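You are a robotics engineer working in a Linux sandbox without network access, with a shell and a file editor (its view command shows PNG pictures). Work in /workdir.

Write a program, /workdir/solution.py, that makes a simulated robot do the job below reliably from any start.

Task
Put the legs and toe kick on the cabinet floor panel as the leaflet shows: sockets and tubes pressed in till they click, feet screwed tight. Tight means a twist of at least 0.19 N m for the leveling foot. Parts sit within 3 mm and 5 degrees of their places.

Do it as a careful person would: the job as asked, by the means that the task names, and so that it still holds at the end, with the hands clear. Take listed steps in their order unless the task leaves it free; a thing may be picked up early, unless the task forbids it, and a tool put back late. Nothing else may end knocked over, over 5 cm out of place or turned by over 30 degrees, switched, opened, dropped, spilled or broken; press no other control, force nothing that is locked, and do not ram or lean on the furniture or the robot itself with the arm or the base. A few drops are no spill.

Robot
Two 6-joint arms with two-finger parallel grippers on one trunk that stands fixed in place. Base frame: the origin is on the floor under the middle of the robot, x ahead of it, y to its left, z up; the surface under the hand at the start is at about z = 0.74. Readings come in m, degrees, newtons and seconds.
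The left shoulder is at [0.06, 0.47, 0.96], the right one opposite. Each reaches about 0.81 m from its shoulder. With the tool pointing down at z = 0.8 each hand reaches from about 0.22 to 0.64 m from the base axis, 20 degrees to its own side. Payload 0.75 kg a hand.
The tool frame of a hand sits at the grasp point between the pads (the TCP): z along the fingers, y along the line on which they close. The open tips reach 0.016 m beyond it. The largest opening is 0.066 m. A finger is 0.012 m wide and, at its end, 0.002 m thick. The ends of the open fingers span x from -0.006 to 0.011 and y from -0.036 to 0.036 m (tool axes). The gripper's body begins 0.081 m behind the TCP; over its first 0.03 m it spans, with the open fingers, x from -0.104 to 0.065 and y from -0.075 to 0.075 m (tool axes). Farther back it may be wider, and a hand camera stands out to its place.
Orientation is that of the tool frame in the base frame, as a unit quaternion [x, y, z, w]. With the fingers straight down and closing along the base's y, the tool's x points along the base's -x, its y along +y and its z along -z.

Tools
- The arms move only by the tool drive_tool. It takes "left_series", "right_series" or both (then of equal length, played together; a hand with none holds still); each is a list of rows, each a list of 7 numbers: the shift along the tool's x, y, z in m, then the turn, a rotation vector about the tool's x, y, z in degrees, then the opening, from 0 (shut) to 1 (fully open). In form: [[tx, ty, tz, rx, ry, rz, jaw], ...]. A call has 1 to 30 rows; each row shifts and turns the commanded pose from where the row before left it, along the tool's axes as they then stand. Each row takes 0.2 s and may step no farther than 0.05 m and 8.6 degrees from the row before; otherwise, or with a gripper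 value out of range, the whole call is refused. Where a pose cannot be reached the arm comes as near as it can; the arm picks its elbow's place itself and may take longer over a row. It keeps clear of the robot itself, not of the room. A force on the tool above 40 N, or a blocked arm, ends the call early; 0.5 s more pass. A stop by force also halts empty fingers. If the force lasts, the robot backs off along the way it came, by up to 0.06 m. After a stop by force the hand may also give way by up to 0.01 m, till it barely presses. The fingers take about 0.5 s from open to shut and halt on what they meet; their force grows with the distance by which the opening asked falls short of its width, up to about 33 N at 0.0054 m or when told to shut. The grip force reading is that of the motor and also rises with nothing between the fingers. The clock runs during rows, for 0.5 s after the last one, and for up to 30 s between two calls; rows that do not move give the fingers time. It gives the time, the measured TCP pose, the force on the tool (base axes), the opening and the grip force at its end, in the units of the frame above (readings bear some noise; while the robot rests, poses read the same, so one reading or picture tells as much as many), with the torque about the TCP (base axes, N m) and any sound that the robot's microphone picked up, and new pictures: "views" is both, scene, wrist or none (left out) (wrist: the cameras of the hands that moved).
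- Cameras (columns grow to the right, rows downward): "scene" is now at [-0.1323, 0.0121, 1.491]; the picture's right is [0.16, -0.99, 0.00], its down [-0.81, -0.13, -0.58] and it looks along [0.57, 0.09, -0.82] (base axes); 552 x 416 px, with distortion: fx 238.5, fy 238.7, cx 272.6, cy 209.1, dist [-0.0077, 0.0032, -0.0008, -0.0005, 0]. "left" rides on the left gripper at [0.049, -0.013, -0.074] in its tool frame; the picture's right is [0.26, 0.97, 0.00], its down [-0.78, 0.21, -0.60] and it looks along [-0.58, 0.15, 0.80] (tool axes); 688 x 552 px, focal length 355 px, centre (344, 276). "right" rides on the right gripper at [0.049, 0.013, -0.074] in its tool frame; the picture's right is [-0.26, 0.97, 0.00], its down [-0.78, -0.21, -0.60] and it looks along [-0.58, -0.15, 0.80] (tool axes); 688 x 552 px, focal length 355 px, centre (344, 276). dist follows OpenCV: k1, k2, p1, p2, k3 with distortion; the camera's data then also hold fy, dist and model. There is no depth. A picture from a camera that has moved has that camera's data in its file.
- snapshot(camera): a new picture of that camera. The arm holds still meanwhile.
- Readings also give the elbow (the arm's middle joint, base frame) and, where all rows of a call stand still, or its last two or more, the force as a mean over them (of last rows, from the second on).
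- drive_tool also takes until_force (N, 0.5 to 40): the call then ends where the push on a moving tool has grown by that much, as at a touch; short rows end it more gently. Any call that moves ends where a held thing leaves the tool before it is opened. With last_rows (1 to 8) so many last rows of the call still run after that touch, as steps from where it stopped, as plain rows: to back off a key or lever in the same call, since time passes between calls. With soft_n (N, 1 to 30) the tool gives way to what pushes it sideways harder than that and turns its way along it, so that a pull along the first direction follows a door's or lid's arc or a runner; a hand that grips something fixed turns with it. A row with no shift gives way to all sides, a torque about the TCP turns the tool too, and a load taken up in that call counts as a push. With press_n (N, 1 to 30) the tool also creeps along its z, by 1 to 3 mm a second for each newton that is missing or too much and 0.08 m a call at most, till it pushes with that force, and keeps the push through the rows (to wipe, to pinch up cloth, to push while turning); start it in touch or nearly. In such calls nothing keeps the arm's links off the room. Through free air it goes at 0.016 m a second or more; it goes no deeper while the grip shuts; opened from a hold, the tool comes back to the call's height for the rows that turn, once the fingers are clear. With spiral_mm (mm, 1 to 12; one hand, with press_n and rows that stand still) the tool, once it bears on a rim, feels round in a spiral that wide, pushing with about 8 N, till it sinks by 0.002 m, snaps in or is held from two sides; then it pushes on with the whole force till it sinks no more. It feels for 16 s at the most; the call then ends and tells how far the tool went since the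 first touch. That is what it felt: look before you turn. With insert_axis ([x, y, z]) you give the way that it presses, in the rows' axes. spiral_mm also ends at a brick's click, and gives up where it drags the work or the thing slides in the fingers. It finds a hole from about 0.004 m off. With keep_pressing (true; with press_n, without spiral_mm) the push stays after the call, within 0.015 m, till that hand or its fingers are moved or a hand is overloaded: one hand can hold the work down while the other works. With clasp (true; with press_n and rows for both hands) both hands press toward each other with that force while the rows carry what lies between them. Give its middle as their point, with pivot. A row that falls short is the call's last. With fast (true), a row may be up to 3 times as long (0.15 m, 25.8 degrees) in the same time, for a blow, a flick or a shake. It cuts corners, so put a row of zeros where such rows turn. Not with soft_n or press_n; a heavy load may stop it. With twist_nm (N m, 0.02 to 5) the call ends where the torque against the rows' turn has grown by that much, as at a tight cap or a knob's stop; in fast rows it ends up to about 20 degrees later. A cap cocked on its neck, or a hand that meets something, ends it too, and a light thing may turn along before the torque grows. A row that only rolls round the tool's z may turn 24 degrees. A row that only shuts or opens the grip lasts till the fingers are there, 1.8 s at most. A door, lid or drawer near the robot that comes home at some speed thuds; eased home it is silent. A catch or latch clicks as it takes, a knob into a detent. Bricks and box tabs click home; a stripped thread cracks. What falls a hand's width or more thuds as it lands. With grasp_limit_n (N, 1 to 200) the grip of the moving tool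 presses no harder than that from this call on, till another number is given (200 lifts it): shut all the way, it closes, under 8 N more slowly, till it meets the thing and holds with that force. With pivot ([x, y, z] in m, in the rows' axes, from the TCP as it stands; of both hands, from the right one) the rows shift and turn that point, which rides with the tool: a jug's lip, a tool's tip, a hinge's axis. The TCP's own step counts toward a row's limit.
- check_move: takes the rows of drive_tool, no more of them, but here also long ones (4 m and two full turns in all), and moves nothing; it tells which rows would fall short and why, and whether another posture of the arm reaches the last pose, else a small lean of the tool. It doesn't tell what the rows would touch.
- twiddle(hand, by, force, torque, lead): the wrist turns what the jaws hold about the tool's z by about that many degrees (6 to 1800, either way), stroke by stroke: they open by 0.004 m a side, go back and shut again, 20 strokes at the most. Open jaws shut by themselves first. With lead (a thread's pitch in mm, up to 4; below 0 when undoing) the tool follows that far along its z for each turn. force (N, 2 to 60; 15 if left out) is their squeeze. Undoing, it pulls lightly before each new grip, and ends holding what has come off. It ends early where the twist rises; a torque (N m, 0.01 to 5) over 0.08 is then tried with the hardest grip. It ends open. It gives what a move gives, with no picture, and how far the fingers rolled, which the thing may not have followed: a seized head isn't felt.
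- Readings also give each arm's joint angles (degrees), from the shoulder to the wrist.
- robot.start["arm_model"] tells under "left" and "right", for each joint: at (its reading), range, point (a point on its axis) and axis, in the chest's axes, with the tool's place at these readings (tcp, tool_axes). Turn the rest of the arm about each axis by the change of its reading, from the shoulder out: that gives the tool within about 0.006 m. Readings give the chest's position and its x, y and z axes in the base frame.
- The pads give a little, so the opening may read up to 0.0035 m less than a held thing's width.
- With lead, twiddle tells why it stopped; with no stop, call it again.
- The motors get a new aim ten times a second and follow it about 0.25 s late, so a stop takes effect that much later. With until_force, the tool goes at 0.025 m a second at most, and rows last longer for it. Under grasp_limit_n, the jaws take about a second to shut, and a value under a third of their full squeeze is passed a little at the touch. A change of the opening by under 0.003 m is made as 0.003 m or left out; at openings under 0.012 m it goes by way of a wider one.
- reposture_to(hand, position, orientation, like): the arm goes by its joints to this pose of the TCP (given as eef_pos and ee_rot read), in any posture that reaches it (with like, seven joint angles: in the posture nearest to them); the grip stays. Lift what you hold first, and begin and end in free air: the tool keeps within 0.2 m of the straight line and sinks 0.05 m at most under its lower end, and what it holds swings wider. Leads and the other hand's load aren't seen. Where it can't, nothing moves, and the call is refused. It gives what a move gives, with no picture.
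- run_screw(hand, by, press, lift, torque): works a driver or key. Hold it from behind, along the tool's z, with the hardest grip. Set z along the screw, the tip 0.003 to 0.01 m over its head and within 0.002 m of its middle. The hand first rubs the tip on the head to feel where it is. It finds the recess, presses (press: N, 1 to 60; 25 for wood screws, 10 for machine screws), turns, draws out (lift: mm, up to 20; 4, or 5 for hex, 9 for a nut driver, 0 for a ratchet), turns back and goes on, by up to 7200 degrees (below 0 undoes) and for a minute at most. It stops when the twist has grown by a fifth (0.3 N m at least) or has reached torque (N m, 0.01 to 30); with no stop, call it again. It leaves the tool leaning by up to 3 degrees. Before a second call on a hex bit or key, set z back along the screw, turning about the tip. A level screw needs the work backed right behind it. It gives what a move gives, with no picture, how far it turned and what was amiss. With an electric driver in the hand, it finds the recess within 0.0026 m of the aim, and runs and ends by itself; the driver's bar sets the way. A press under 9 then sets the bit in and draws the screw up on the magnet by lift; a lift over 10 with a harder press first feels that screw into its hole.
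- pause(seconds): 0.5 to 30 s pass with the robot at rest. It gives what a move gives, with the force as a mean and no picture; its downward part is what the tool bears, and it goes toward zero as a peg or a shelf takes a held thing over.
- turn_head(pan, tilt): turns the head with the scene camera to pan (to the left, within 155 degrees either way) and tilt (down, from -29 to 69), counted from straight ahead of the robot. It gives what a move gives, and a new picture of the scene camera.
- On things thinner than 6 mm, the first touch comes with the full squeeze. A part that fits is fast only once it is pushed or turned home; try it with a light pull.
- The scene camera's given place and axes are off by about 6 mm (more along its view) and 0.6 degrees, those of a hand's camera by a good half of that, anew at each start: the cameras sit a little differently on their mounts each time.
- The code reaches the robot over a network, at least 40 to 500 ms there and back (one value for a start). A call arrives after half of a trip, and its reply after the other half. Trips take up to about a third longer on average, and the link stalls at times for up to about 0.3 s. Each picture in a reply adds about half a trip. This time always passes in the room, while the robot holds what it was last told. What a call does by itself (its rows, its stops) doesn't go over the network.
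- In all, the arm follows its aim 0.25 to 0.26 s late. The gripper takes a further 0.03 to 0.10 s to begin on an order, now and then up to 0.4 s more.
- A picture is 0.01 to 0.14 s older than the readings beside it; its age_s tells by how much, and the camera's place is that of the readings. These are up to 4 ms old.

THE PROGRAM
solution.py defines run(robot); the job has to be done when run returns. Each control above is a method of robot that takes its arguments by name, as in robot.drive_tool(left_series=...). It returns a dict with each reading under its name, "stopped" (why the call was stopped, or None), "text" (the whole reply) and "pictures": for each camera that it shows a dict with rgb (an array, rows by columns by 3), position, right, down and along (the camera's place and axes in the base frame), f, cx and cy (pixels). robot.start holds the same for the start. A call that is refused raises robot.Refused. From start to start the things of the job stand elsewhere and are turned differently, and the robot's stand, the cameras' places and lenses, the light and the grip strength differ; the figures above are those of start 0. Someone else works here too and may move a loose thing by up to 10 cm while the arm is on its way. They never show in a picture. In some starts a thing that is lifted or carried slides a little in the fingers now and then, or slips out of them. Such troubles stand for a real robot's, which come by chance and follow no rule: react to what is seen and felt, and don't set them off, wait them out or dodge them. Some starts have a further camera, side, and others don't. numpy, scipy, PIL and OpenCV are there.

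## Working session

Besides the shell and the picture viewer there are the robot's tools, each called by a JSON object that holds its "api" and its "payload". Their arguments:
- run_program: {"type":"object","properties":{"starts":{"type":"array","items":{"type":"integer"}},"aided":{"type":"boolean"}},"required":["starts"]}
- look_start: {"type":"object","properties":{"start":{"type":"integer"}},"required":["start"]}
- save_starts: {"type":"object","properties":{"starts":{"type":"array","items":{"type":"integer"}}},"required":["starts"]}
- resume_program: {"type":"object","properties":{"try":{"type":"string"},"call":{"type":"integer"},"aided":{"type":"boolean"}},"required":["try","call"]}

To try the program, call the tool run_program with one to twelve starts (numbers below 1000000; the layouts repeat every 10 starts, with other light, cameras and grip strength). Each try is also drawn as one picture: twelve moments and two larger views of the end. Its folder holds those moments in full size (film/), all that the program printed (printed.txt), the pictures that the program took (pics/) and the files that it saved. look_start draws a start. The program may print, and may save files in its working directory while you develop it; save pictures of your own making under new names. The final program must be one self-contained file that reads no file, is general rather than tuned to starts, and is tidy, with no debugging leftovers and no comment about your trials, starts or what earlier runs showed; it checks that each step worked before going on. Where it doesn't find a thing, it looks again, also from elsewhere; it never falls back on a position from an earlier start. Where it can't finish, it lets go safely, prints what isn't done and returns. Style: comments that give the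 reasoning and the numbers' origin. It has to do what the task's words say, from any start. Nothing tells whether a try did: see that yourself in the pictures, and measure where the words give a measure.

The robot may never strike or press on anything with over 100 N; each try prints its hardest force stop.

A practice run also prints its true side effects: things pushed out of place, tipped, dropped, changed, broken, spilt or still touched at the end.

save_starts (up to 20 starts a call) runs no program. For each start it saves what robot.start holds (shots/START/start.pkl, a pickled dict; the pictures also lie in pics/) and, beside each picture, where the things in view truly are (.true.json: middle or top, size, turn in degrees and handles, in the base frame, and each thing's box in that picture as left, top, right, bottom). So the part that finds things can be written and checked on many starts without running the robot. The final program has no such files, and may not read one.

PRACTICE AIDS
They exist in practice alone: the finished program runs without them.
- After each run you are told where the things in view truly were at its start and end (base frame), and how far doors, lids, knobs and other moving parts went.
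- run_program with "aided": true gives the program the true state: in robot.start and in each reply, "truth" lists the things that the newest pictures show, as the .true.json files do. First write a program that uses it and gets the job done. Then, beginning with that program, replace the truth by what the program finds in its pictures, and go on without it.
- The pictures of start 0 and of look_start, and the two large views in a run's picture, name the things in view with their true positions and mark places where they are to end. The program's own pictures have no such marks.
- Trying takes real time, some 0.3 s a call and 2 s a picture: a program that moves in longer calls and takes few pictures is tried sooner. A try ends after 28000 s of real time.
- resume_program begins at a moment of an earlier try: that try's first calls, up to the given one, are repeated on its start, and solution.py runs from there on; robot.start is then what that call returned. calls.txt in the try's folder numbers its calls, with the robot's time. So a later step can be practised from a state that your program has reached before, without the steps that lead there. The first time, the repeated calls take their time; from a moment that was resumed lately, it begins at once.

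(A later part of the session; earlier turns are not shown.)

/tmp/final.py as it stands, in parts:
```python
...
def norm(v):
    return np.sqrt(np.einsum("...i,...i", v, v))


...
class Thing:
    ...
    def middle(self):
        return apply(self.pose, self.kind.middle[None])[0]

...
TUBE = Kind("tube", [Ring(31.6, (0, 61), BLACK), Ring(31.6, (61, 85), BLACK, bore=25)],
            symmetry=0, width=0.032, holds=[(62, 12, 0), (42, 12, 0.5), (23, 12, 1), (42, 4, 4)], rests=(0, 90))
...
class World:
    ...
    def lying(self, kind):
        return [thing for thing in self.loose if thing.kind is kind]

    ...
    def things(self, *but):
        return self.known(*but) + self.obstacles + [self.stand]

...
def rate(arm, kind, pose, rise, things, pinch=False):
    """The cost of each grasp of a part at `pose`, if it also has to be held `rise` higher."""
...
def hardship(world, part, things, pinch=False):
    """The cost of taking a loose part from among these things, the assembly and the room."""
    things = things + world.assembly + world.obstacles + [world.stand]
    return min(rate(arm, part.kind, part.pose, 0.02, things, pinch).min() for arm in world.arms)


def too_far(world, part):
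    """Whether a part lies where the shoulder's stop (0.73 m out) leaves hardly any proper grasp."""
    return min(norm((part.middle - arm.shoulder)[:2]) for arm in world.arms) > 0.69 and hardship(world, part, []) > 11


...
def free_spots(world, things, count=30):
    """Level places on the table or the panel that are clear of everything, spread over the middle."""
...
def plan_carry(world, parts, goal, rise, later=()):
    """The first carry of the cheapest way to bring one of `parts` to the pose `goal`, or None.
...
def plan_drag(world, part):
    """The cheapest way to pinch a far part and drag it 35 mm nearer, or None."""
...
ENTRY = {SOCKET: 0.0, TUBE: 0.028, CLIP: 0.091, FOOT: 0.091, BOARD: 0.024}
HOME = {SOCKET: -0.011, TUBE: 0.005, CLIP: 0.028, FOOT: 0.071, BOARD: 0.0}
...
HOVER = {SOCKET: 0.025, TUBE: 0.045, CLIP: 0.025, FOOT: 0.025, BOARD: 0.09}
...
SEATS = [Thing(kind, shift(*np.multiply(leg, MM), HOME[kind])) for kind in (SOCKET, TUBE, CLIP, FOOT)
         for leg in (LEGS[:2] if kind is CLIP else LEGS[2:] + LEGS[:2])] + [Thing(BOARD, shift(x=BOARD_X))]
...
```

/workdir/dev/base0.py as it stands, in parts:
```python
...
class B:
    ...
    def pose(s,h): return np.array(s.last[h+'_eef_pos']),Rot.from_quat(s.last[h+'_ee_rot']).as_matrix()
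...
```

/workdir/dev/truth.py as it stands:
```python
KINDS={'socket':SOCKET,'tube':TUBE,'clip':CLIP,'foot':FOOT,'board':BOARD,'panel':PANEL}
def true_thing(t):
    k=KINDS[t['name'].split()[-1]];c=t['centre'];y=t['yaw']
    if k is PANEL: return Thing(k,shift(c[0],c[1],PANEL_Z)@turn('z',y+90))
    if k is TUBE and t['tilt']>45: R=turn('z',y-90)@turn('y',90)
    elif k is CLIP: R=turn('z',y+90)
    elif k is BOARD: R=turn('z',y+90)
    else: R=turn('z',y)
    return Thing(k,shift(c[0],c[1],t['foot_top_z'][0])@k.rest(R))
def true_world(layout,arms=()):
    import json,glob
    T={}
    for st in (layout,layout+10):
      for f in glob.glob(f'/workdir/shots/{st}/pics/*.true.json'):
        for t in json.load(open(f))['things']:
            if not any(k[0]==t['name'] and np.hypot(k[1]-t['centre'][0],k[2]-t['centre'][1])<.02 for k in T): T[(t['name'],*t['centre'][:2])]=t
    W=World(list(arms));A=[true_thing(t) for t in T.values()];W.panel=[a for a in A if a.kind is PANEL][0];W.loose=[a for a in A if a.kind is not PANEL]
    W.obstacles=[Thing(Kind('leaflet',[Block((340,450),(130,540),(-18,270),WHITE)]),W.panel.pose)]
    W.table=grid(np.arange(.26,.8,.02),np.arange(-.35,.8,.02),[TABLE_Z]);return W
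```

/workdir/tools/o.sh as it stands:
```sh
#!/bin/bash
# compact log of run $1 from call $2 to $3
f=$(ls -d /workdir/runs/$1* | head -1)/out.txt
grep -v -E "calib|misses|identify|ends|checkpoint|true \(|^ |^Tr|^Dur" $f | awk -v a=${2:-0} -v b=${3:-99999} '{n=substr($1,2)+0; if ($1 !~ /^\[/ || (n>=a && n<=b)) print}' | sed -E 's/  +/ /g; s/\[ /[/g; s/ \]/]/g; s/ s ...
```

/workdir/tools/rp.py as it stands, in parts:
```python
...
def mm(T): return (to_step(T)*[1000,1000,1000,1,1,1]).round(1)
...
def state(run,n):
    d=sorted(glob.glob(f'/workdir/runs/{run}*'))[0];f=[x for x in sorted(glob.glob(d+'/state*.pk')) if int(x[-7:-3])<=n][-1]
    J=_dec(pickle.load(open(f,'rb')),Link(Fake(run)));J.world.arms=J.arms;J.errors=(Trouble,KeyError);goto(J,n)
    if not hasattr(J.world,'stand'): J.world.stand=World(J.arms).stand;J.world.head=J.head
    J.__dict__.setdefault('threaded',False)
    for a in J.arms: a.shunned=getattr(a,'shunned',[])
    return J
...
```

```bash
cd /workdir && cat src/70_plan.py
```

```text
# ---------------------------------------------------------------------------
# Choosing grasps, and stopovers where one grasp won't do
# ---------------------------------------------------------------------------

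AZIMUTHS = np.arange(0, 360, 15)
CANTS = span(35, 5)
STOPOVER = 4.0          # the cost of setting a part down and taking it again


def grasp(azimuth, lean, height, lead):
    """The tool in a part's frame. The pads straddle its axis, at `height` and `lead` behind the tips."""
    return turn("z", azimuth) @ shift(z=height) @ turn("y", lean) @ DOWN @ shift(x=-PAD_X, z=lead - TIP)


@lru_cache
def grasps(kind, pinch=False):
    """All grasps of a kind and their costs: the first index is the azimuth, the second the style.

    A pinch with the very tips, at either end of a tube, reaches about 25 mm farther; it is good for dragging only."""
    azimuths, leans, holds = AZIMUTHS, span(170, 10), kind.holds
    if pinch:
        azimuths, leans = np.arange(0, 360, 5), span(170, 5)
        holds = [(height, lead, cost) for height in ((11, 74) if kind is TUBE else holds[0][:1])
                 for lead, cost in ((8, 0), (4, 1), (1, 3), (-2, 6))]
    lean, height, lead, cost = np.array([(lean, *hold) for lean in leans for hold in holds]).T
    poses = grasp(azimuths[:, None], lean, height * MM, lead * MM)
    clear = hand_room(poses, kind.width + 0.006, [Thing(kind, np.eye(4))]) > -0.001
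    if kind is TUBE and not pinch:
        # The camera looks 30 degrees across the fingers. Seen end on, a tube hides how it leans.
        cost = cost + np.interp(np.abs(lean - 30), [10, 20, 30], [9, 3, 0])
    return poses, np.where(clear, cost, np.inf)


def effort(arm, T):
    """The cost of working at the poses T: low with the fingers down and the joints far from their ends."""
    q = arm.joints(T)
    slack = arm.slack(q)
    cost = ((angle(T[..., :3, 2], -UP) / 35) ** 2 + np.maximum(20 - slack, 0) ** 2 / 100
            + np.maximum(q[..., 1] - arm.limits[1, 1] + 4, 0) ** 2 / 4      # the one hard stop that is ever met
            + (q[..., 3] / 90) ** 2 + (q[..., 5] / 200) ** 2 + arm.qualms(q))
    return np.where(slack > 0, cost, np.inf)


def access(T, width, things):
    """The cost of getting the fingers to the poses T between the things, and the opening for it.

    They pass 8 mm from the part on each side, or 4 mm where it is crowded."""
    way = T @ shift(z=-np.linspace(0, BACK_OFF, 3))[:, None]
    openings = np.minimum(width + np.array([0.016, 0.008]), OPEN)
    room = np.array([hand_room(way, opening, things).min(0) for opening in openings])
    costs = np.where(room > 0, np.maximum(0.008 - room, 0) / 0.004, np.inf) + [[0], [1.5]]
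    return costs.min(0), openings[costs.argmin(0)]


def possible(kind, pose, pinch=False):
    """The costs of the grasps in which the hand stays above the table."""
    poses, costs = grasps(kind, pinch)
    T = pose @ poses
    return np.where((T[..., 2, 2] < 0) & (table_room(T, kind.width) > 0), costs, np.inf)


def rate(arm, kind, pose, rise, things, pinch=False):
    """The cost of each grasp of a part at `pose`, if it also has to be held `rise` higher."""
    T, costs = pose @ grasps(kind, pinch)[0], possible(kind, pose, pinch)
    live = np.isfinite(costs)
    reached = arm.slack(arm.joints(np.array([shift(z=rise) @ T[live], T[live] @ shift(z=-BACK_OFF)]))).min(0) > 0
    costs[live] += np.where(reached, effort(arm, T[live]), np.inf)
    live = np.isfinite(costs)
    if live.any():
        costs[live] += access(T[live], kind.width, things)[0]
    return costs


def hardship(world, part, things, pinch=False):
    """The cost of taking a loose part from among these things, the assembly and the room."""
    things = things + world.assembly + world.obstacles + [world.stand]
    return min(rate(arm, part.kind, part.pose, 0.02, things, pinch).min() for arm in world.arms)


def too_far(world, part):
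    """Whether a part lies where the shoulder's stop (0.73 m out) leaves hardly any proper grasp."""
    return min(norm((part.middle - arm.shoulder)[:2]) for arm in world.arms) > 0.69 and hardship(world, part, []) > 11


def blindness(arm, T, point):
    """A cost for poses at which the hand's camera (38 degrees up and down) misses a seat, or even what is round it."""
    camera = T @ arm.camera()
    return np.interp(angle(point - camera[..., :3, 3], camera[..., :3, 2]), [36, 55, 62], [0, 1.5, 8])


@dataclass
class Carry:
    """One arm takes a part with one grasp to one place."""
    cost: float = np.inf
    arm: Arm = None
    part: Thing = None
    hold: np.ndarray = None     # the tool in the part's frame
    place: np.ndarray = None
    final: bool = False         # whether that place is its seat
    dragged: bool = False       # whether it stays on the table all the way
    cant: float = 0.0           # by which the closing fingers tip the board toward the robot


def free_spots(world, things, count=30):
    """Level places on the table or the panel that are clear of everything, spread over the middle."""
    points = world.table.copy()
    inset = world.inset(points)
    points[:, 2] = np.where(inset > 0, PANEL_Z, TABLE_Z)
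    points = points[(np.abs(inset) > 0.055) & (clearance(points[:, None] + 0.015 * UP, 0.062, things[1:]) > 0)]
    spots = []
    # Both arms reach best near the robot's middle line.
    for point in points[np.argsort(norm(points[:, :2] - [0.3, world.panel.middle[1] / 3]))]:
        if len(spots) < count and all(norm(point - spot) > 0.035 for spot in spots):
            spots.append(point)
    return np.array(spots)


def stopovers(world, kind, things):
    """Poses in which a part could be set down, and for each arm the least effort of each style of grasp there."""
    spots = shift(*free_spots(world, things).T)
    places, efforts = [], {arm: [] for arm in world.arms}
    for lean in kind.rests:
        for yaw in range(0, 360, 45) if lean % 180 else [0]:
            lie = turn("z", yaw) @ kind.rest(turn("y", lean))
            places += list(spots @ lie)
            allowed = possible(kind, shift(z=TABLE_Z) @ lie)
            live = np.isfinite(allowed)
            for arm in world.arms:
                costs = np.repeat(allowed[None], len(spots), 0)
                costs[:, live] += effort(arm, shift(z=0.02) @ spots[:, None] @ lie @ grasps(kind)[0][live])
                efforts[arm] += list(costs.min(1))
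    return places, np.array(list(efforts.values()))


def plan_carry(world, parts, goal, rise, later=()):
    """The first carry of the cheapest way to bring one of `parts` to the pose `goal`, or None.

    Where things are to come `later`, it ends at a stopover that they will not block."""
    arms, kind, things = world.arms, parts[0].kind, world.things() + list(later)
    holds = grasps(kind)[0]
    take = {(arm, part): rate(arm, kind, part.pose, 0.02, world.things(part)) for arm in arms for part in parts}
    # Fitting is the harder half of a carry, so its effort counts twice.
    give = {arm: 2 * rate(arm, kind, goal, rise, world.things(*parts))
            + blindness(arm, shift(z=rise) @ goal @ holds, goal[:3, 3]) for arm in arms}
    best = Carry()
    for (arm, part), costs in take.items():
        for spin in range(0, 360, kind.symmetry or 15):
            total = costs + np.roll(give[arm], -spin // 15, 0)
            if total.min() < best.cost and not later:
                best = Carry(total.min(), arm, part, holds.reshape(-1, 4, 4)[total.argmin()],
                             goal @ turn("z", spin), final=True)
    if best.cost < STOPOVER + 2:
        return best

    # The cheapest route over one or two stopovers, where a part may be turned about its
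    # axis at will. Checking for room is slow, so only the route in the lead is checked.
    places, stay = stopovers(world, kind, things)
    sources = list(take)
    first = np.array([take[source].min(0) for source in sources])
    movers = [arms.index(arm) for arm, _ in sources]
    last = np.array([give[arm].min(0) for arm in arms])[:, None]
    checked = {}
    while True:
        direct = (stay + last).min(2)
        relay = stay + (stay + direct.min(0)[:, None]).min(1, keepdims=True) + STOPOVER
        onward = np.minimum(direct, relay.min(2))
        totals = first[:, None] + stay[movers] + onward.min(0)[:, None] + STOPOVER
        source, index, style = np.unravel_index(totals.argmin(), totals.shape)
        if totals.min() >= best.cost:
            return best if best.arm else None
        taker = onward[:, index].argmin()
        route = [(movers[source], index), (taker, index)]
        if onward[taker, index] < direct[taker, index]:
            second = (stay[taker, :, relay[taker, index].argmin()] + direct.min(0)).argmin()
            route += [(taker, second), (direct[:, second].argmin(), second)]
        stop = next((stop for stop in route if stop not in checked), None)
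        if stop is None:
            break
        checked[stop] = rate(arms[stop[0]], kind, places[stop[1]], 0.03, things)
        stay[stop] = checked[stop].min(0)
    arm, part = sources[source]
    before, after = take[arm, part][:, style].argmin(), checked[route[0]][:, style].argmin()
    return Carry(totals.min(), arm, part, holds[before, style],
                 places[index] @ turn("z", AZIMUTHS[after] - AZIMUTHS[before]))


def plan_drag(world, part):
    """The cheapest way to pinch a far part and drag it 35 mm nearer, or None."""
    kind, things = part.kind, world.things(part)
    best = Carry()
    for arm in world.arms:
        take = rate(arm, kind, part.pose, 0, things, pinch=True)
        for veer in span(50, 25) if np.isfinite(take).any() else []:
            way = turn("z", heading(arm.shoulder - part.middle) + veer)
            place = way @ shift(x=0.035) @ inv(way) @ part.pose
            total = take + rate(arm, kind, place, 0, things, pinch=True) / 4 + (veer / 30) ** 2
            if total.min() < best.cost and clearance(apply(place, kind.outline), 0, things) > 0.004:
                hold = grasps(kind, True)[0].reshape(-1, 4, 4)[total.argmin()]
                best = Carry(total.min(), arm, part, hold, place, dragged=True)
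    return best if best.arm else None


def tipped(cant):
    """The board's turn about its top edge, in its own frame."""
    return shift(z=0.08) @ turn("y", cant) @ shift(z=-0.08)


def rate_board(arm, board, things, aside=np.eye(4)):
    """The cost of each grasp of the board at each of CANTS, at its middle or `aside` from it.

    The board stands beyond the reach of upright fingers in most cases. They then
    straddle it aslant, and as they shut, it swings into line with them."""
    rates = []
    for cant in CANTS:
        pose = board.pose @ tipped(cant)
        costs = rate(arm, BOARD, pose @ aside, 0.03, things) + (cant / 15) ** 2
        live = np.isfinite(costs)
        if live.any():
            swings = cant == 0 or clearance(apply(pose, BOARD.outline), 0, things) > 0.005
            straddles = hand_room(pose @ aside @ grasps(BOARD)[0][live], OPEN, [board]) > 0.002
            costs[live] += np.where(swings & straddles, 0, np.inf)
        rates.append(costs)
    return np.array(rates)


def plan_board(world, board, goal=None):
    """The cheapest carry of the board to the pose `goal`; else one to a free place; or None.

    If no hand can lift it, it is dragged first."""
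    def onward(place):
        """The cost of getting from a free place to the goal."""
        return min((rate_board(arm, replace(board, pose=place), things) + rate(arm, BOARD, goal, 0.12, things)).min()
                   for arm in world.arms)

    best, things = Carry(), world.things(board)
    takes = {arm: rate_board(arm, board, things) for arm in world.arms}
    for final in [False] if goal is None else [True, False]:
        for arm in [arm for arm in world.arms if np.isfinite(takes[arm]).any()]:
            for place, cost in [(goal, 0)] if final else board_places(world, arm, board):
                total = takes[arm] + 2 * rate(arm, BOARD, place, 0.12, things) + cost
                if goal is not None and not final and total.min() < best.cost:
                    total += onward(place)
                index = np.unravel_index(total.argmin(), total.shape)
                if total[index] < best.cost:
                    best = Carry(total[index], arm, board, grasps(BOARD)[0][index[1:]], place, final, cant=CANTS[index[0]])
        if best.arm:
            return best
    return None if any(np.isfinite(take).any() for take in takes.values()) else plan_board_drag(world, board)


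def plan_board_drag(world, board):
    """The cheapest way to take the board by an end, and drag it to where its middle can be reached; or None.

    The fingers go 25 mm from the end, beyond the pocket, and stand upright again before they open."""
    best, things = Carry(), world.things(board)
    for arm in world.arms:
        toward = np.sign(apply(inv(board.pose), arm.shoulder[None])[0])
        end = shift(y=0.165 * toward[1])
        take = rate_board(arm, board, things, end)
        for way in grid([0, 0.03, 0.06], np.arange(0.03, 0.25, 0.03), [0]) * toward if np.isfinite(take).any() else []:
            there = replace(board, pose=board.pose @ shift(*way))
            swept = apply(board.pose @ shift(*np.outer(way, [0.33, 0.67, 1])), BOARD.outline).reshape(-1, 3)
            if clearance(swept + 0.01 * UP, 0, things) > 0.009 and covers(grown(world.top, -0.02), swept).all():
                total = take + rate(arm, BOARD, there.pose @ end, 0, things) + way[0] * toward[0] / 0.03
                if total.min() < best.cost:
                    total += rate_board(arm, there, things).min()
                index = np.unravel_index(total.argmin(), total.shape)
                if total[index] < best.cost:
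                    best = Carry(total[index], arm, board, end @ grasps(BOARD)[0][index[1:]], there.pose,
                                 dragged=True, cant=CANTS[index[0]])
    return best if best.arm else None


def board_places(world, arm, board=None, count=12):
    """Free places on the table for the board, with costs that grow as it comes near other things."""
    points = MAP[::8, ::8][grown(world.top, -0.03)[::8, ::8]]
    places = (shift(*points.T)[:, None] @ turn("z", np.arange(0, 180, 15))).reshape(-1, 4, 4)
    line = apply(places, grid([0], span(0.19, 0.038), [0]))
    on_table = covers(grown(world.top, -0.03), line).all(1)
    places, line = places[on_table], line[on_table]
    others = np.concatenate([apply(thing.pose, thing.kind.outline)[::4, :2] for thing in world.things(board)[:-1]])
    room = np.minimum(cKDTree(others).query(line[..., :2])[0], -world.inset(line)).min(1)
    reach = norm((places[:, :3, 3] - arm.shoulder)[:, :2])
    # The head has to see a face of it, not just its edge.
    facing = np.abs(np.sum((places - world.head)[:, :3, 3] * places[:, :3, 0], 1))
    costs = np.where(room > 0.04, 0.5 / np.clip(room, 0.04, 0.15) + (np.abs(reach - 0.42) / 0.12) ** 4
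                     + (np.maximum(0.45 - facing, 0) / 0.1) ** 2, np.inf)
    best = np.argsort(costs)[:min(5 * count, np.isfinite(costs).sum())]
    # Nor should it bar the way to a part.
    for part in world.loose:
        near = best[norm(line[best] - part.middle).min(1) < 0.2]
        if part is not board and len(near):
            far = too_far(world, part)
            free = min(hardship(world, part, [], far), 99)
            costs[near] += [min(hardship(world, part, [Thing(BOARD, place)], far) - free, 10) for place in places[near]]
    return [(places[index] @ turn("z", yaw), costs[index]) for index in sorted(best, key=costs.item)[:count] for yaw in (0, 180)]


def resting_place(world, arm):
    """Where the held part could be set down as it sits in the fingers."""
    kind, things = arm.load.kind, world.things()
    if kind is BOARD:
        places = np.reshape([place for place, _ in board_places(world, arm)], (-1, 4, 4))
    else:
        lies = np.array([turn("z", yaw) @ kind.rest(turn("y", lean)) @ turn("z", spin) for lean in kind.rests
                         for yaw in AZIMUTHS for spin in (AZIMUTHS if lean % 180 and not kind.symmetry else [0])])
        places = (shift(*free_spots(world, things).T)[:, None] @ lies).reshape(-1, 4, 4)
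    T = places @ inv(arm.load.pose)
    costs = np.where(table_room(T, kind.width) > 0, effort(arm, shift(z=0.03) @ T), np.inf)
    for index in np.argsort(costs)[:200]:
        if np.isfinite(costs[index] + access(T[index, None], kind.width, things)[0][0]):
            return places[index]
    raise Trouble(f"there is no room to set the {kind.name} down")


def screw_stroke(world, arm, foot):
    """The longest run of poses in which the hand can turn a foot clockwise.

    Upright fingers need only the last joint; a leg too far for that is circled with a leaning hand."""
    best = np.zeros((0, 4, 4))
    for elbow, lean in grid([38, 30], [0, 15, -15, 25, -25, 32, -32]):
        # With the elbow almost straight, the arm comes to rest too coarsely; that is the last resort.
        if elbow < 38 and not lean and len(best) > 9:
            break
        # Deep in the fingers and on the tool's axis, the disc is turned without being pushed aside.
        T = at(foot) @ grasp(np.arange(360, -360, -7.5), lean, 0.027, 0.016) @ shift(x=0.001 if lean else PAD_X)
        q = arm.joints(T)
        good = ((arm.slack(q) > 8) & (q[:, 2] > elbow) & (arm.slack(arm.joints(T @ shift(z=-0.04))) > 3)
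                & (hand_room(T, OPEN, world.things()) > 0))
        good[1:] &= np.abs(np.diff(q, axis=0)).max(1) < 25
        labels, count = ndimage.label(good)
        if count:
            run = T[labels == np.bincount(labels[good]).argmax()]
            spare = max(len(run) - (19 if lean else 33), 0)
            run = run[spare // 2:len(run) - (spare + 1) // 2]
            if len(run) > len(best) + 2:
                best = run
    return best
```

```bash
cd /workdir && cat src/85_job.py src/90_run.py
```

```text
# ---------------------------------------------------------------------------
# The job
# ---------------------------------------------------------------------------

# Heights of a part's origin over the panel (m): where it meets its seat's rim, and where it is home.
ENTRY = {SOCKET: 0.0, TUBE: 0.028, CLIP: 0.091, FOOT: 0.091, BOARD: 0.024}
HOME = {SOCKET: -0.011, TUBE: 0.005, CLIP: 0.028, FOOT: 0.071, BOARD: 0.0}
# A part is looked at from this far over its seat; a tube from higher, lest its end vanish against the black socket.
HOVER = {SOCKET: 0.025, TUBE: 0.045, CLIP: 0.025, FOOT: 0.025, BOARD: 0.09}
STEP_LEAD = 0.003 * 7.5 / 360      # the thread's pitch is 3 mm, and a stroke's poses are 7.5 degrees apart
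# The wrist's reading includes up to 0.15 N m of its own friction; this leaves half as much again as the 0.19 asked for.
TIGHT = 0.44
BOARD_X = -0.1125       # its slots then have the tongues in their middle

# The leaflet's order. The rear legs come first in each step, so that no arm has to reach over the front ones.
SEATS = [Thing(kind, shift(*np.multiply(leg, MM), HOME[kind])) for kind in (SOCKET, TUBE, CLIP, FOOT)
         for leg in (LEGS[:2] if kind is CLIP else LEGS[2:] + LEGS[:2])] + [Thing(BOARD, shift(x=BOARD_X))]


def describe(seat):
    x, y = seat.pose[:2, 3]
    return f"the {seat.kind.name}" + (f" at the {'front' if x < 0 else 'rear'} {'left' if y > 0 else 'right'}" if y else "")


def leanings(shifts):
    """The steps of a foot whose leg tips over its socket's edge, so that the foot moves aside by these shifts.

    The foot's middle is 88 mm over the panel, and the edge 28 mm from the axis."""
    tips = np.degrees(shifts[..., ::-1] * [-1, 1] / 0.088)
    return np.concatenate([shifts, 0.22 * norm(shifts)[..., None], tips, 0 * tips[..., :1]], -1)


class Job(Handler):
    def __init__(self, robot):
        super().__init__(robot)
        self.errors = (Trouble, robot.Refused)
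        self.done = 0           # how many of SEATS are finished
        self.cleared = []       # things that have been moved out of the way once
        self.threaded = False   # whether the foot in work is on its thread

    @property
    def caught(self):
        """Whether the part in work is on its thread, or has clicked and not popped out since."""
        return self.threaded or self.link.heard.rfind("snap") > self.link.heard.rfind("pop")

    # -- Seeing the seats

    def sight_assembly(self, view, near, but=None):
        """The panel's pose as the view has it round the pose `near`. It lies loose and may have slid."""
        world = self.world
        things = [world.panel] + [part.moved(world.panel.pose) for part in world.fitted if part is not but]
        others = world.loose + [arm.held for arm in self.arms if arm.load] + ([but.moved(world.panel.pose)] if but else [])
        seen = fit([view], things, others, at(near), [0.003, 0.003, 0.001, 0.15, 0.15, 0.5], (6, 3, 2, 1.2))
        if seen.share < 0.7:
            wider = search([view], things, others, at(near), [0.02, 0.02, 0.001, 0.15, 0.15, 3],
                           steps(0.024, 0.002, span(4, 2)), blur=4)
            seen = max(seen, wider, key=lambda result: result.merit)
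        trace("seat", "", view, things, seen, at(near))
        if seen.sought < 25:
            return world.panel.pose     # the view shows next to nothing of it
        if seen.share < 0.45:
            raise Trouble("the panel is not where it was")
        pose = seen.move @ world.panel.pose
        world.panel.pose = level(pose, PANEL_Z)
        return pose

    def sight_part(self, view, part):
        """Where the view shows a part of the assembly, or None. Notes in `part` how it sits on the panel."""
        world, kind = self.world, part.kind
        panel = self.sight_assembly(view, world.panel.pose @ part.pose, but=part)
        thing = part.moved(panel)
        others = [other.moved(panel @ inv(world.panel.pose)) for other in world.known() if other.kind is PANEL
                  or norm(other.middle - part.moved(world.panel.pose).middle) > 1e-6]
        frame = thing.pose @ shift(z=kind.middle[2])
        sigma = [0.001, 0.001, 0.004, 0.7, 0.7, 6 if kind is CLIP else 0.7]
        seen = fit_part(view, thing, others, frame, sigma, (8, 4, 2, 1.2))
        if seen.share < 0.7:
            heights = np.arange(HOME[kind], ENTRY[kind] + 0.001, 0.001) - part.pose[2, 3]
            moves = grid(span(0.002, 0.001), span(0.002, 0.001), heights, [0], [0], [0])
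            if kind is FOOT:
                moves = np.vstack([moves, leanings(grid(span(0.033, 0.0015), span(0.033, 0.0015)))])
            wider = search([view], [thing], others, frame, [0.003, 0.003, 0.01, 2, 2, 10], moves, blur=4)
            seen = max(seen, wider, key=lambda result: result.merit)
        trace("part", kind.name, view, thing, seen, frame)
        if seen.share < 0.4:
            return None
        part.pose = inv(panel) @ seen.move @ thing.pose
        return seen.move @ thing.pose

    def examine(self, seat, arm=None):
        """How far the part in work is off its seat, as a step. It is looked at from up to three sides."""
        world, part = self.world, self.world.fitted[-1]
        for azimuth in ([None] if arm else []) + [0, 120, 240]:
            view = arm.look() if azimuth is None else self.look_at(part.moved(world.panel.pose).middle,
                                                                   azimuths=span(60, 20) + azimuth)
            if view and self.sight_part(view, part) is not None:
                off = to_step(inv(seat.pose) @ part.pose)
                off[3:] = angle(part.pose[:3, 2], UP), 0, wrap(heading(part.pose[:3, 0]), part.kind.symmetry or 1e-9)
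                trace("off", (off * [1000, 1000, 1000, 1, 1, 1]).round(1))
                return off
        if not self.caught:
            world.fitted.pop()
        raise Trouble(f"{describe(seat)} is not in its place")

    # -- Getting a part into its seat

    def lower(self, arm, rim):
        """Set the held part on the pose `rim`, correcting sideways while there is air under it."""
        T = rim @ inv(arm.load.pose)
        for height in (0.011, 0.006, 0.004, 0.003):
            check(arm.slide(shift(z=height) @ T, exact=True))
            miss = (arm.held.pose - rim)[:3, 3]
            if height < 0.01 and (norm(miss[:2]) < 0.0008 or miss[2] < 0.001):
                break
        trace("over", mm(inv(at(rim)) @ at(arm.held.pose)))
        check(arm.slide(shift(z=-0.002) @ T, exact=True))

    def wiggle_in(self, arm, rim):
        """Press lightly and stir, so that the chamfers lead the part in. Tells whether it sank.

        The panel slides at about 6 N, so the stirring stays at half of that."""
        def depth():
            trace("wiggle", mm(inv(rim) @ arm.held.pose), arm.force)
            return rim[2, 3] - arm.held.pose[2, 3]

        circle = np.radians(np.arange(12) * 60)
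        for sideways in (0, 1.8, 3):
            stir = sideways * np.stack([np.cos(circle), np.sin(circle), 0 * circle], 1)
            check(arm.push(np.vstack([0 * UP, *stir[:12 * bool(sideways)], 0 * UP]) - 5 * UP))
            if 0.0015 < depth() < 0.004:
                check(arm.push(-11 * UP))       # it has found the hole, but is a tight fit
            if depth() > 0.004:
                return True
        return False

    def enter(self, arm, place):
        """Get the held part started in its seat, posed at `place` on the panel. Returns the seat as seen."""
        rise = ENTRY[arm.load.kind] - HOME[arm.load.kind]
        for offset in [(0, 0), (0, 0), (2, 0), (-2, 0), (0, 2), (0, -2)]:
            goal = self.world.panel.pose @ place
            goal = self.sight_assembly(self.bring(arm, goal, HOVER[arm.load.kind] + rise), goal) @ place
            rim = shift(*np.multiply(offset, MM), rise) @ goal
            self.lower(arm, rim)
            if self.wiggle_in(arm, rim):
                return goal
            arm.push(0 * UP, rest=0)
            check(arm.slide(shift(z=0.02) @ arm.here, 0.02, rest=0))
        raise Trouble(f"the {arm.load.kind.name} does not go in")

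    def press(self, arm, most, clicks=0):
        """Push down harder and harder, till there is one more click than `clicks`."""
        for force in np.arange(12, most + 1, 6):
            stopped = arm.push(-force * UP)
            trace("push", force, arm.here[:3, 3], arm.force, "snap" * (self.link.heard.count("snap") - clicks), stopped and stopped[:60])
            if self.link.heard.count("snap") > clicks or stopped:
                break
        arm.push(0 * UP)

    def slide_on(self, arm, place):
        """Lower a clip along its tube, and aim its tongue just before it lands."""
        goal = self.world.panel.pose @ place
        for height in (0.008, -0.002):
            x, y = arm.held.pose[:2, 3]
            check(arm.slide(shift(x - goal[0, 3], y - goal[1, 3], height) @ goal @ inv(arm.load.pose), exact=True))
            trace("slid", mm(inv(goal) @ arm.held.pose), arm.force)
            if height > 0:
                goal = self.sight_assembly(self.inspect(arm), goal) @ place
        arm.push(-4 * UP)
        arm.push(0 * UP)

    def install(self, carry, seat):
        world, arm, kind = self.world, carry.arm, seat.kind
        place = inv(world.panel.pose) @ carry.place
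        if kind is BOARD:
            self.hang(arm, seat)
        else:
            goal = self.enter(arm, place)
        if kind is TUBE:
            # It has dropped in askew, as the arm gives unevenly; it would jam if pressed like that.
            arm.push(0 * UP, rest=0)
            check(arm.slide(shift(z=min(arm.held.pose[2, 3] - goal[2, 3], 0.007)) @ goal @ inv(arm.load.pose)))
            trace("straight", mm(inv(goal) @ arm.held.pose), arm.force)
        if kind in (SOCKET, TUBE):
            self.press(arm, 30)     # from about 33 N on it slides in the fingers
        elif kind is CLIP:
            self.slide_on(arm, place)
        else:
            arm.push(0 * UP)
        height = (inv(world.panel.pose) @ arm.held.pose)[2, 3]
        try:
            self.let_go(arm, kind.width)
        finally:
            world.fitted.append(seat.moved(shift(z=max(height - HOME[kind], 0) * (not self.caught))))

    # -- Finishing a part that is in its seat

    def easiest(self, frame, holds, opening, things, costs=0):
        """The arm that most easily takes one of these poses in the frame, coming along its fingers; and that pose."""
        way = frame @ holds @ shift(z=-np.linspace(0, BACK_OFF, 4))[:, None]
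        room = hand_room(way, opening, things).min(0)
        costs = costs + np.where(room > 0, np.maximum(0.005 - room, 0) / 0.002, np.inf)
        costs = costs + [effort(arm, way[0]) + effort(arm, way[-1]) + np.nan_to_num(norm(arm.joints(way[0]) - arm.q)) / 200
                         for arm in self.arms]
        if np.isinf(costs).all():
            raise Trouble("no hand can get there")
        side, index = np.unravel_index(costs.argmin(), costs.shape)
        return self.arms[side], holds[index]

    def poke(self, part):
        """Press on a part with the fingertips, which can't slide as a grip does.

        Shut, they bear on a foot's top or in a tube's mouth. On a socket they bear on the plate beside the collar."""
        world, kind = self.world, part.kind
        height, opening = (0.015, kind.width + 0.012) if kind is SOCKET else (kind.corners[:, 2].max(), 0.0)
        frame = at(world.panel.pose @ part.pose)
        arm, hold = self.easiest(shift(z=0.012) @ frame, grasp(AZIMUTHS[:, None], span(35, 5), height, 0).reshape(-1, 4, 4),
                                 opening, world.things())
        self.travel(arm, arm.joints(shift(z=0.04) @ frame @ hold))
        pose = self.sight_part(arm.look(), part)
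        if pose is None:
            raise Trouble(f"the {kind.name} can't be seen from above")
        T = at(pose @ shift(z=height)) @ shift(z=-height) @ hold
        if kind is SOCKET:
            # One that has jammed askew is pressed where it stands high: 10 mm off its middle for 2 degrees.
            across = np.cross(T[:3, 1], UP)
            T = shift(*across * np.clip(-0.3 * across @ pose[:3, 2], -0.01, 0.01)) @ T
        arm.grip(opening, grasp_limit_n=FULL_GRIP)
        check(arm.descend(shift(z=0.003) @ T, 0.0015))
        if kind is SOCKET:
            arm.grip(kind.width + 0.002)
        clicks = self.link.heard.count("snap")
        check(arm.slide(shift(z=-0.026 if kind is TUBE else -0.002) @ T, 0.005, exact=True))
        self.press(arm, 24 if kind is FOOT else 36, clicks)     # the robot stops at 40 N
        arm.opening = opening
        check(arm.slide(shift(z=0.04) @ T))
        arm.grip(OPEN)
        return arm

    def straddle(self, foot):
        """Bring open fingers round a foot. Returns the arm, and the poses of a stroke about the leg's axis."""
        world = self.world
        strokes = {arm: screw_stroke(world, arm, world.panel.pose @ foot.pose) for arm in self.arms}
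        arm = max(strokes, key=lambda arm: len(strokes[arm]))
        stroke = inv(at(world.panel.pose @ foot.pose)) @ strokes[arm]
        trace("screw", arm.side, len(stroke))
        if len(stroke) < 6:
            raise Trouble("no hand can turn the foot")
        arm.opening = OPEN
        self.travel(arm, arm.joints(at(world.panel.pose @ foot.pose) @ stroke[0] @ shift(z=-0.045)))
        pose = self.sight_part(arm.look(), foot)
        if pose is None:
            raise Trouble("the foot can't be made out")
        stroke = at(pose @ shift(z=0.027)) @ shift(z=-0.027) @ stroke
        check(arm.slide(stroke[0] @ shift(z=-0.018), exact=True) or arm.descend(stroke[0]))
        return arm, stroke

    @staticmethod
    def twist(arm, poses):
        """Turn the hand through poses that begin where it is: by its last joint alone if it is upright."""
        if angle(poses[0, :3, 2], -UP) < 5:
            return arm.roll(arm.joints(poses)[-1, 5] - arm.joints(poses)[0, 5])
        return arm.follow(poses, 0.02, exact=True)

    def run_in(self, arm, poses):
        """One quick stroke. Sockets are only a push fit, and a few newtons sideways
        on the foot rock them loose; so the squeeze is light."""
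        arm.grip(0, rest=1, grasp_limit_n=5)
        stopped = arm.push(-3 * UP, rest=0) or self.twist(arm, poses)
        # So light a hold may count as lost; that only ends the stroke.
        check(stopped and "left the tool" not in stopped and stopped)

    def tighten(self, arm, poses):
        """One stroke in small steps, till the wrist feels enough twist. Tells whether it did."""
        # The pads slip at about 0.034 N m for each newton of squeeze, which caps the twist at 0.6 N m.
        arm.grip(0, rest=1, grasp_limit_n=18)
        check(arm.push(-6 * UP, rest=0))
        for step in zip(poses[:-1], poses[1:]):
            check(self.twist(arm, np.array(step)))
            torque = self.link.readings[arm.side + "_wrist_torque"] @ -arm.here[:3, 2]
< truncated lines 282-290 >
...ck foot roll off it sideways and lever the leg out. So quick strokes
        end 1 mm short of home, by the pictures and by the turns counted, or as soon as the two disagree."""
        arm, stroke = self.straddle(foot)
        self.threaded, tight = True, False
        seen = counted = foot.pose[2, 3] - HOME[FOOT]
        for _ in range(40):
            count = int((counted - 0.001) / STEP_LEAD)
            quick = count > 5 and seen < counted + 0.0015
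            poses = stroke[:count + 1 if quick else 9]
            if quick:
                self.run_in(arm, poses)
            else:
                tight = self.tighten(arm, poses)
            reached = max(np.abs(arm.joints(poses) - arm.q).sum(1).argmin(), 1)
            trace("stroke", round(seen * 1000, 1), 5 if quick else 18, reached, len(poses), self.link.readings[arm.side + "_wrist_torque"][2], arm.force, mm(inv(at(poses[reached])) @ at(arm.here))[:3], round(counted * 1000, 1), arm.gap)
            arm.push(0 * UP, rest=0)
            if arm.gap < FOOT.width - 0.008:
                # The fingers have rolled off the foot, and would shove the leg if they opened here.
                trace("rolled off", arm.gap)
                arm.grip(arm.gap, rest=1, grasp_limit_n=FULL_GRIP)
                break
            arm.grip(OPEN, rest=1, grasp_limit_n=FULL_GRIP)
            check(self.twist(arm, poses[reached::-1]))
            if self.sight_part(arm.look(), foot) is None:
                raise Trouble("the foot can't be made out")
            if tight or norm((foot.pose - seat.pose)[:2, 3]) > 0.003:
                break
            before, seen = seen, foot.pose[2, 3] - HOME[FOOT]
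            counted = min(counted - reached * STEP_LEAD, seen)
            stroke = shift(z=seen - before) @ stroke
            miss = (arm.here - stroke[0])[:3, 3]
            if norm(miss[:2]) > 0.002 or abs(miss[2]) > 0.005:
                check(arm.descend(stroke[0]))
        check(arm.back_off(0.045))
        return tight

    def stand_up(self, foot, seat):
        """Take a leg that has been levered half out of its holes by the foot, and tip it back."""
        world = self.world
        holds = grasp(AZIMUTHS[:, None], span(30, 10), 0.027, 0.012).reshape(-1, 4, 4)
        arm, hold = self.easiest(world.panel.pose @ foot.pose, holds, OPEN, world.things())
        arm.opening = OPEN
        self.travel(arm, arm.joints(world.panel.pose @ foot.pose @ hold @ shift(z=-BACK_OFF)))
        pose = self.sight_part(arm.look(), foot)
        if pose is None:
            raise Trouble("the foot can't be made out")
        check(arm.slide(pose @ hold @ shift(z=-0.012), exact=True) or arm.settle(pose @ hold, 0.0015, 2))
        arm.grip(0, grasp_limit_n=12)
        rise = leanings((foot.pose @ shift(*FOOT.middle) - seat.pose)[:2, 3])[2]
        upright = shift(*seat.pose[:2, 3], foot.pose[2, 3] - rise)
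        check(arm.slide(pose @ inv(foot.pose) @ upright @ hold, 0.004, exact=True) or arm.push(-10 * UP))
        foot.pose = upright
        arm.push(0 * UP, rest=0)
        arm.grip(OPEN, grasp_limit_n=FULL_GRIP)
        check(arm.back_off())

    def take_back(self):
        """Count the part in work as loose again, to be taken out and fitted anew."""
        self.world.loose.append(self.world.fitted.pop().moved(self.world.panel.pose))

    def finish(self, seat, arm):
        """Drive the part in work home, and see that it is. Tells whether it is done."""
        kind, part = seat.kind, self.world.fitted[-1]
        if kind is BOARD:
            return self.check_board(seat)
        off = self.examine(seat, arm)
        astray = norm(off[:2]) > 0.004 or off[3] > 6
        if not self.caught and (astray or (kind is CLIP and (abs(off[5]) > 4 or off[2] > 0.003))):
            self.take_back()
            return False
        if kind is FOOT:
            tight = not astray and self.screw(part, seat)
            if norm((part.pose - seat.pose)[:2, 3]) > 0.004:
                self.stand_up(part, seat)
            # The turning may have worked the leg up a little.
            return norm(self.examine(seat, self.poke(part))[:3]) < 0.003 and tight
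        if kind is not CLIP and not (self.caught and off[2] < 0.003):
            off = self.examine(seat, self.poke(part))
        return (self.caught or kind is CLIP) and norm(off[:2]) < 0.003 and off[2] < 0.003

    # -- The toe kick

    def aim_clip(self, clip, seat):
        """Swing a clip's tongue to the front with one fingertip, as far as a hand can get at it.

        The hand comes to rest only roughly where it is sent, but the fingers go just where they are told."""
        world, tongue, gap, opening = self.world, shift(x=-0.036), 0.03, 0.056
        yaw, roll, flip, lean = grid(span(30, 15), [0, 12, 24, 36], [0, 180], span(50, 10)).T
        ways = turn("z", yaw) @ turn("x", -roll) @ shift(y=-gap / 2) @ grasp(flip, lean, 0, 0)
        side = 1
        for count in range(7):
            # The fingertip is to end at the tongue's edge, 8 mm under its top.
            mirror, edge = np.diag([1, side, 1, 1]), seat.pose @ tongue @ shift(y=side * 0.0074, z=0.024)
            holds = mirror @ ways @ mirror
            legs = [part for part in world.fitted if part is not clip]
            costs = np.where(hand_room(edge @ holds, gap, legs) > 0.003, (yaw / 20) ** 2 + (roll / 40) ** 2, np.inf)
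            try:
                arm, hold = self.easiest(world.panel.pose @ edge, holds, opening, world.things(), costs)
            except Trouble:
                return
            arm.opening = opening
            self.travel(arm, arm.joints(world.panel.pose @ edge @ hold @ shift(z=-BACK_OFF)))
            pose = self.sight_part(arm.look(), clip)
            if pose is None:
                raise Trouble(f"{describe(seat)} can't be made out")
            miss = (inv(seat.pose) @ clip.pose @ tongue)[1, 3]
            trace("clip miss", round(miss * 1000, 1), heading(clip.pose[:3, 0]).round(1), side, arm.side, mm(hold))
            if abs(miss) < 0.0009 + 0.0002 * count:
                return
            if miss * side < 0:
                side = -side
                continue
            edge = pose @ inv(clip.pose) @ edge
            check(arm.slide(edge @ hold @ shift(z=-0.018), exact=True) or arm.settle(edge @ hold, 0.002, 2))
            short = side * (inv(edge) @ arm.here @ inv(hold))[1, 3] / abs(hold[1, 1])
            # So light a limit makes the fingers shut slowly; a knock would send the clip spinning.
            arm.grip(gap - 2 * short, rest=4, grasp_limit_n=2)
            trace("nudged", arm.gap, round(gap - 2 * short, 4), mm(inv(edge @ hold) @ arm.here))
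            arm.grip(opening, grasp_limit_n=FULL_GRIP)
            check(arm.back_off())

    def hang(self, arm, seat):
        """Lower the board in front of the legs, move its pockets over the tongues, and let it down onto them."""
        world, aside = self.world, shift(x=-0.006)
        self.bring(arm, world.panel.pose @ seat.pose @ aside, ENTRY[BOARD] + HOVER[BOARD])
        for offset in (0, 0, 0.002, -0.002):
            check(arm.slide(shift(z=0.042) @ world.panel.pose @ seat.pose @ aside @ inv(arm.load.pose), exact=True))
            self.sight_assembly(arm.look(), world.panel.pose @ seat.pose)
            self.inspect(arm)
            goal = world.panel.pose @ seat.pose @ shift(y=offset)
            self.lower(arm, goal @ shift(0.0005, 0, ENTRY[BOARD]))
            for height in (0.016, 0.009, 0.003, -0.002):
                check(arm.slide(shift(z=height) @ goal @ inv(arm.load.pose), exact=True))
                trace("sunk", mm(inv(goal) @ arm.held.pose), arm.force)
                if arm.held.pose[2, 3] > goal[2, 3] + height + 0.007:
                    break
            else:
                arm.push(0 * UP)
                return
            arm.push(0 * UP, rest=0)
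            check(arm.slide(shift(z=goal[2, 3] + 0.042 - arm.held.pose[2, 3]) @ arm.here, rest=0))
        raise Trouble("the board's pockets do not take the tongues")

    def check_board(self, seat):
        """Tells whether the board hangs. Beside a tongue instead of on it, a pocket would hold it 8 mm off."""
        world = self.world
        for arm in self.arms:
            self.park(arm)
        self.take_back()
        board = world.loose[-1]
        pose = self.sight_board(board, board.pose, [0.005, 0.005, 0.001, 0.3, 0.3, 1], steps(0.012, 0.002, span(2, 1)))
        board.pose = level(pose, PANEL_Z)
        pockets = np.array([[0, -0.135, 0], [0, 0.135, 0]])
        misses = apply(inv(world.panel.pose @ seat.pose) @ board.pose, pockets) - pockets
        trace("board misses", (misses * 1000).round(1).ravel())
        if np.abs(misses).max() > 0.0035:
            return False
        world.fitted.append(world.loose.pop().moved(inv(world.panel.pose)))
        return True

    # -- Step by step

    def plan(self, parts, seat):
        world = self.world
        goal, rise = world.panel.pose @ seat.pose, ENTRY[seat.kind] - HOME[seat.kind] + HOVER[seat.kind]
        if not parts:
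            raise Trouble(f"no {seat.kind.name} is to be found")
        if seat.kind is BOARD:
            carry = plan_board(world, parts[0], goal)
        else:
            carry = plan_carry(world, parts, goal, rise)
        if carry is None:
            raise Trouble(f"no hand can bring {describe(seat)}")
        trace("==", describe(seat), carry.arm.side, round(carry.cost, 1), carry.final, carry.cant, "tilts",
              angle((carry.part.pose @ carry.hold)[:3, 2], -UP).round(), angle((carry.place @ carry.hold)[:3, 2], -UP).round())
        return carry

    def make_way(self, seat):
        """Move one thing that blocks a part, or fetch a part that the legs will block. Tells whether there was one.

        While the table is still full, only the way to the sockets is cleared."""
        world, order = self.world, [*KIT, BOARD]
        legs = [other.moved(world.panel.pose) for other in SEATS[self.done:] if other.kind in (TUBE, FOOT)]

        for part in world.lying(SOCKET) if seat.kind is SOCKET else [part for part in world.loose if part.kind in KIT]:
            # Parts of an earlier step will be gone by then.
            later = [other for other in world.loose if order.index(other.kind) > order.index(part.kind)]
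            far = too_far(world, part)
            bearable = hardship(world, part, [], far) + STOPOVER
            carry = plan_drag(world, part) if far else None
            if carry and carry.cost < 1.25 * bearable + 2:
                trace("== drag", part.kind.name, carry.arm.side, round(carry.cost, 1), round(bearable, 1), carry.arm.joints(part.pose @ carry.hold).round(), mm(carry.hold))
                self.relocate(carry)
                return True
            if hardship(world, part, later + legs * (part.kind is not SOCKET), far) > bearable:
                costs = [hardship(world, part, [other], far) for other in later]
                thing = later[np.argmax(costs)] if max(costs, default=0) > bearable - STOPOVER / 2 else part
                if thing.kind is BOARD:
                    carry = plan_board(world, thing)
                else:
                    goal = next(other for other in SEATS[self.done:] if other.kind is thing.kind).moved(world.panel.pose)
                    carry = plan_carry(world, [thing], goal.pose, HOVER[thing.kind], legs)
                if carry and thing not in self.cleared:
                    trace("== make way", thing.kind.name, carry.arm.side, round(carry.cost, 1), carry.cant, carry.dragged, mm(carry.place))
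                    self.relocate(carry)
                    if not carry.dragged:
                        self.cleared.append(world.loose[-1])
                    return True
        return False

    def advance(self, seat):
        """One more move toward this seat's part being done. Tells whether it is."""
        world, arm = self.world, None
        if len(world.fitted) == self.done:
            if self.make_way(seat):
                return False
            # The clips turn freely, and may have crept round while the feet went on.
            for part, its_seat in zip(world.fitted, SEATS):
                if seat.kind is BOARD and part.kind is CLIP:
                    self.aim_clip(part, its_seat)
            carry = self.plan(world.lying(seat.kind), seat)
            self.threaded, self.link.heard = False, ""
            if not carry.final:
                self.relocate(carry)
                return False
            self.take(carry)
            self.install(carry, seat)
            arm = carry.arm
            checkpoint(self)
        return self.finish(seat, arm)

    def begin(self):
        world = self.world
        self.get_bearings()
        self.survey()
        # Parts are set down only among the places where things lay at first: that is table for sure.
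        corners = np.concatenate([apply(thing.pose, thing.kind.corners) for thing in world.known()])
        seen = np.zeros(IN_REACH.shape, bool)
        seen[tuple(np.round((corners - MAP[0, 0])[:, :2] / CELL).astype(int).T)] = True
        world.table = MAP[::5, ::5][(grown(hull(seen), -0.02) & grown(world.top, -0.04))[::5, ::5]]

    def work(self):
        """Seat by seat. After any trouble the hands are freed and everything is looked at anew."""
        moves, muddled = 0, False
        while self.done < len(SEATS) and moves < 20:
            seat, moves = SEATS[self.done], moves + 1
            try:
                if self.world.table is None:
                    self.begin()
                elif muddled:
                    for arm in self.arms:
                        self.clear_off(arm)
                    self.survey()
                muddled = False
                checkpoint(self)
                if self.advance(seat):
                    if seat.kind is not CLIP:
                        self.world.fitted[-1] = replace(seat)
                    self.done, moves = self.done + 1, 0
                    for arm in self.arms:
                        arm.shunned = []
                    trace("DONE", describe(seat))
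            except self.errors as trouble:
                print(f"While fitting {describe(seat)}: {trouble}")
                trace("TROUBLE", trouble)
                for arm in self.arms:
                    arm.shunned.append(arm.q)
                muddled, self.cleared = True, []

    def leave(self):
        """Put down what is still held, and take the hands away."""
        for arm in self.arms if self.world.table is not None else []:
            try:
                self.clear_off(arm)
                self.park(arm)
            except self.errors as trouble:
                print(f"While taking the {arm.side} hand away: {trouble}")
        left = [describe(seat) for seat in SEATS[self.done:]]
        print("Not done: " + ", ".join(left) if left else "The legs and the toe kick are on.")


def run(robot):
    job = Job(robot)
    job.work()
    job.leave()
```

```bash
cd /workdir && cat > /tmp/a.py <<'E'
exec(open('/workdir/tools/rp.py').read())
import time
J=state('032_start108',371);w=J.world
print(J.done,[ (p.kind.name,p.middle.round(3)) for p in w.loose])
t=w.lying(TUBE)[0]
print('pose',mm(t.pose),[norm((t.middle-a.shoulder)[:2]).round(3) for a in w.arms])
print('too_far',too_far(w,t),hardship(w,t,[]),hardship(w,t,w.things(t)),hardship(w,t,[],True))
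print('shunned',[len(a.shunned) for a in w.arms])
for a in w.arms:
    r=rate(a,TUBE,t.pose,0.02,w.things(t));print(a.side,np.isfinite(r).sum(),r.min())
    r=rate(a,TUBE,t.pose,0.02,[]);print(a.side,np.isfinite(r).sum(),r.min())
d=plan_drag(w,t);print('drag',d and (d.cost,d.arm.side,mm(d.place)))
seat=SEATS[J.done];goal=w.panel.pose@seat.pose
c=plan_carry(w,[t],goal,ENTRY[TUBE]-HOME[TUBE]+HOVER[TUBE]);print('carry',c and c.cost)
print(len(free_spots(w,w.things())), w.panel.middle)
E
python3 /tmp/a.py; tools/o.sh 032_start108 0 9999 | grep -n -E "==|TROUBLE|DONE" | cut -c1-200 | head -40
```

```text
7 [('clip', array([0.248, 0.486, 0.756])), ('clip', array([0.511, 0.484, 0.756])), ('foot', array([ 0.278, -0.138,  0.757])), ('foot', array([ 0.452, -0.17 ,  0.757])), ('foot', array([ 0.503, -0.343,  0.757])), ('foot', array([ 0.294, -0.302,  0.757])), ('board', array([0.422, 0.691, 0.789])), ('tube', array([0.629, 0.081, 0.753]))]
pose [598.3  51.4 753.2 -33.9  85.2  34. ] [np.float64(0.689), np.float64(0.792)]
too_far False inf inf 5.386422037660096
shunned [13, 13]
left 0 inf
left 0 inf
right 0 inf
right 0 inf
drag (np.float64(6.712385844394088), 'left', array([569.4,  71.2, 753.2, -33.9,  85.2,  34. ]))
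carry None
30 [0.3485 0.1632 0.749 ]
19:[67 178s] == the socket at the rear right left 1.7 True 0.0 tilts 10.0 10.0
35:[89 216s] DONE the socket at the rear right
36:[89 216s] == the socket at the rear left left 1.0 True 0.0 tilts 0.0 0.0
53:[113 248s] DONE the socket at the rear left
54:[113 248s] == the socket at the front right left 1.0 True 0.0 tilts 0.0 0.0
77:[150 306s] DONE the socket at the front right
78:[150 306s] == the socket at the front left left 1.3 True 0.0 tilts 0.0 0.0
106:[191 361s] DONE the socket at the front left
107:[191 361s] == make way board left 5.4 -5 False [420. 688. 740. 0. 0. 60.]
118:[209 393s] == drag tube left 9.0 11.0 [-36. 69. 40. -10. 32. 111.] [-9.2 7.7 8. 104.1 -37.9 104.1]
123:[218 411s] == the tube at the rear right right 10.5 True 0.0 tilts 30.0 60.0
139:[243 458s] DONE the tube at the rear right
140:[243 458s] == the tube at the rear left right 11.7 False 0.0 tilts 0.0 0.0
147:[257 482s] == the tube at the rear left left 7.5 True 0.0 tilts 30.0 60.0
163:[281 526s] DONE the tube at the rear left
164:[281 526s] == the tube at the front right right 13.2 False 0.0 tilts 20.0 70.0
171:[297 558s] == the tube at the front right right 0.0 True 0.0 tilts 0.0 0.0
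186:[318 590s] DONE the tube at the front right
187:[318 590s] TROUBLE no hand can bring the tube at the front left
191:[323 600s] TROUBLE no hand can bring the tube at the front left
195:[327 603s] TROUBLE no hand can bring the tube at the front left
199:[331 606s] TROUBLE no hand can bring the tube at the front left
203:[335 610s] TROUBLE no hand can bring the tube at the front left
207:[339 614s] TROUBLE no hand can bring the tube at the front left
211:[343 617s] TROUBLE no hand can bring the tube at the front left
215:[347 621s] TROUBLE no hand can bring the tube at the front left
219:[351 624s] TROUBLE no hand can bring the tube at the front left
223:[355 628s] TROUBLE no hand can bring the tube at the front left
227:[359 632s] TROUBLE no hand can bring the tube at the front left
231:[363 635s] TROUBLE no hand can bring the tube at the front left
235:[367 639s] TROUBLE no hand can bring the tube at the front left
239:[371 642s] TROUBLE no hand can bring the tube at the front left
```

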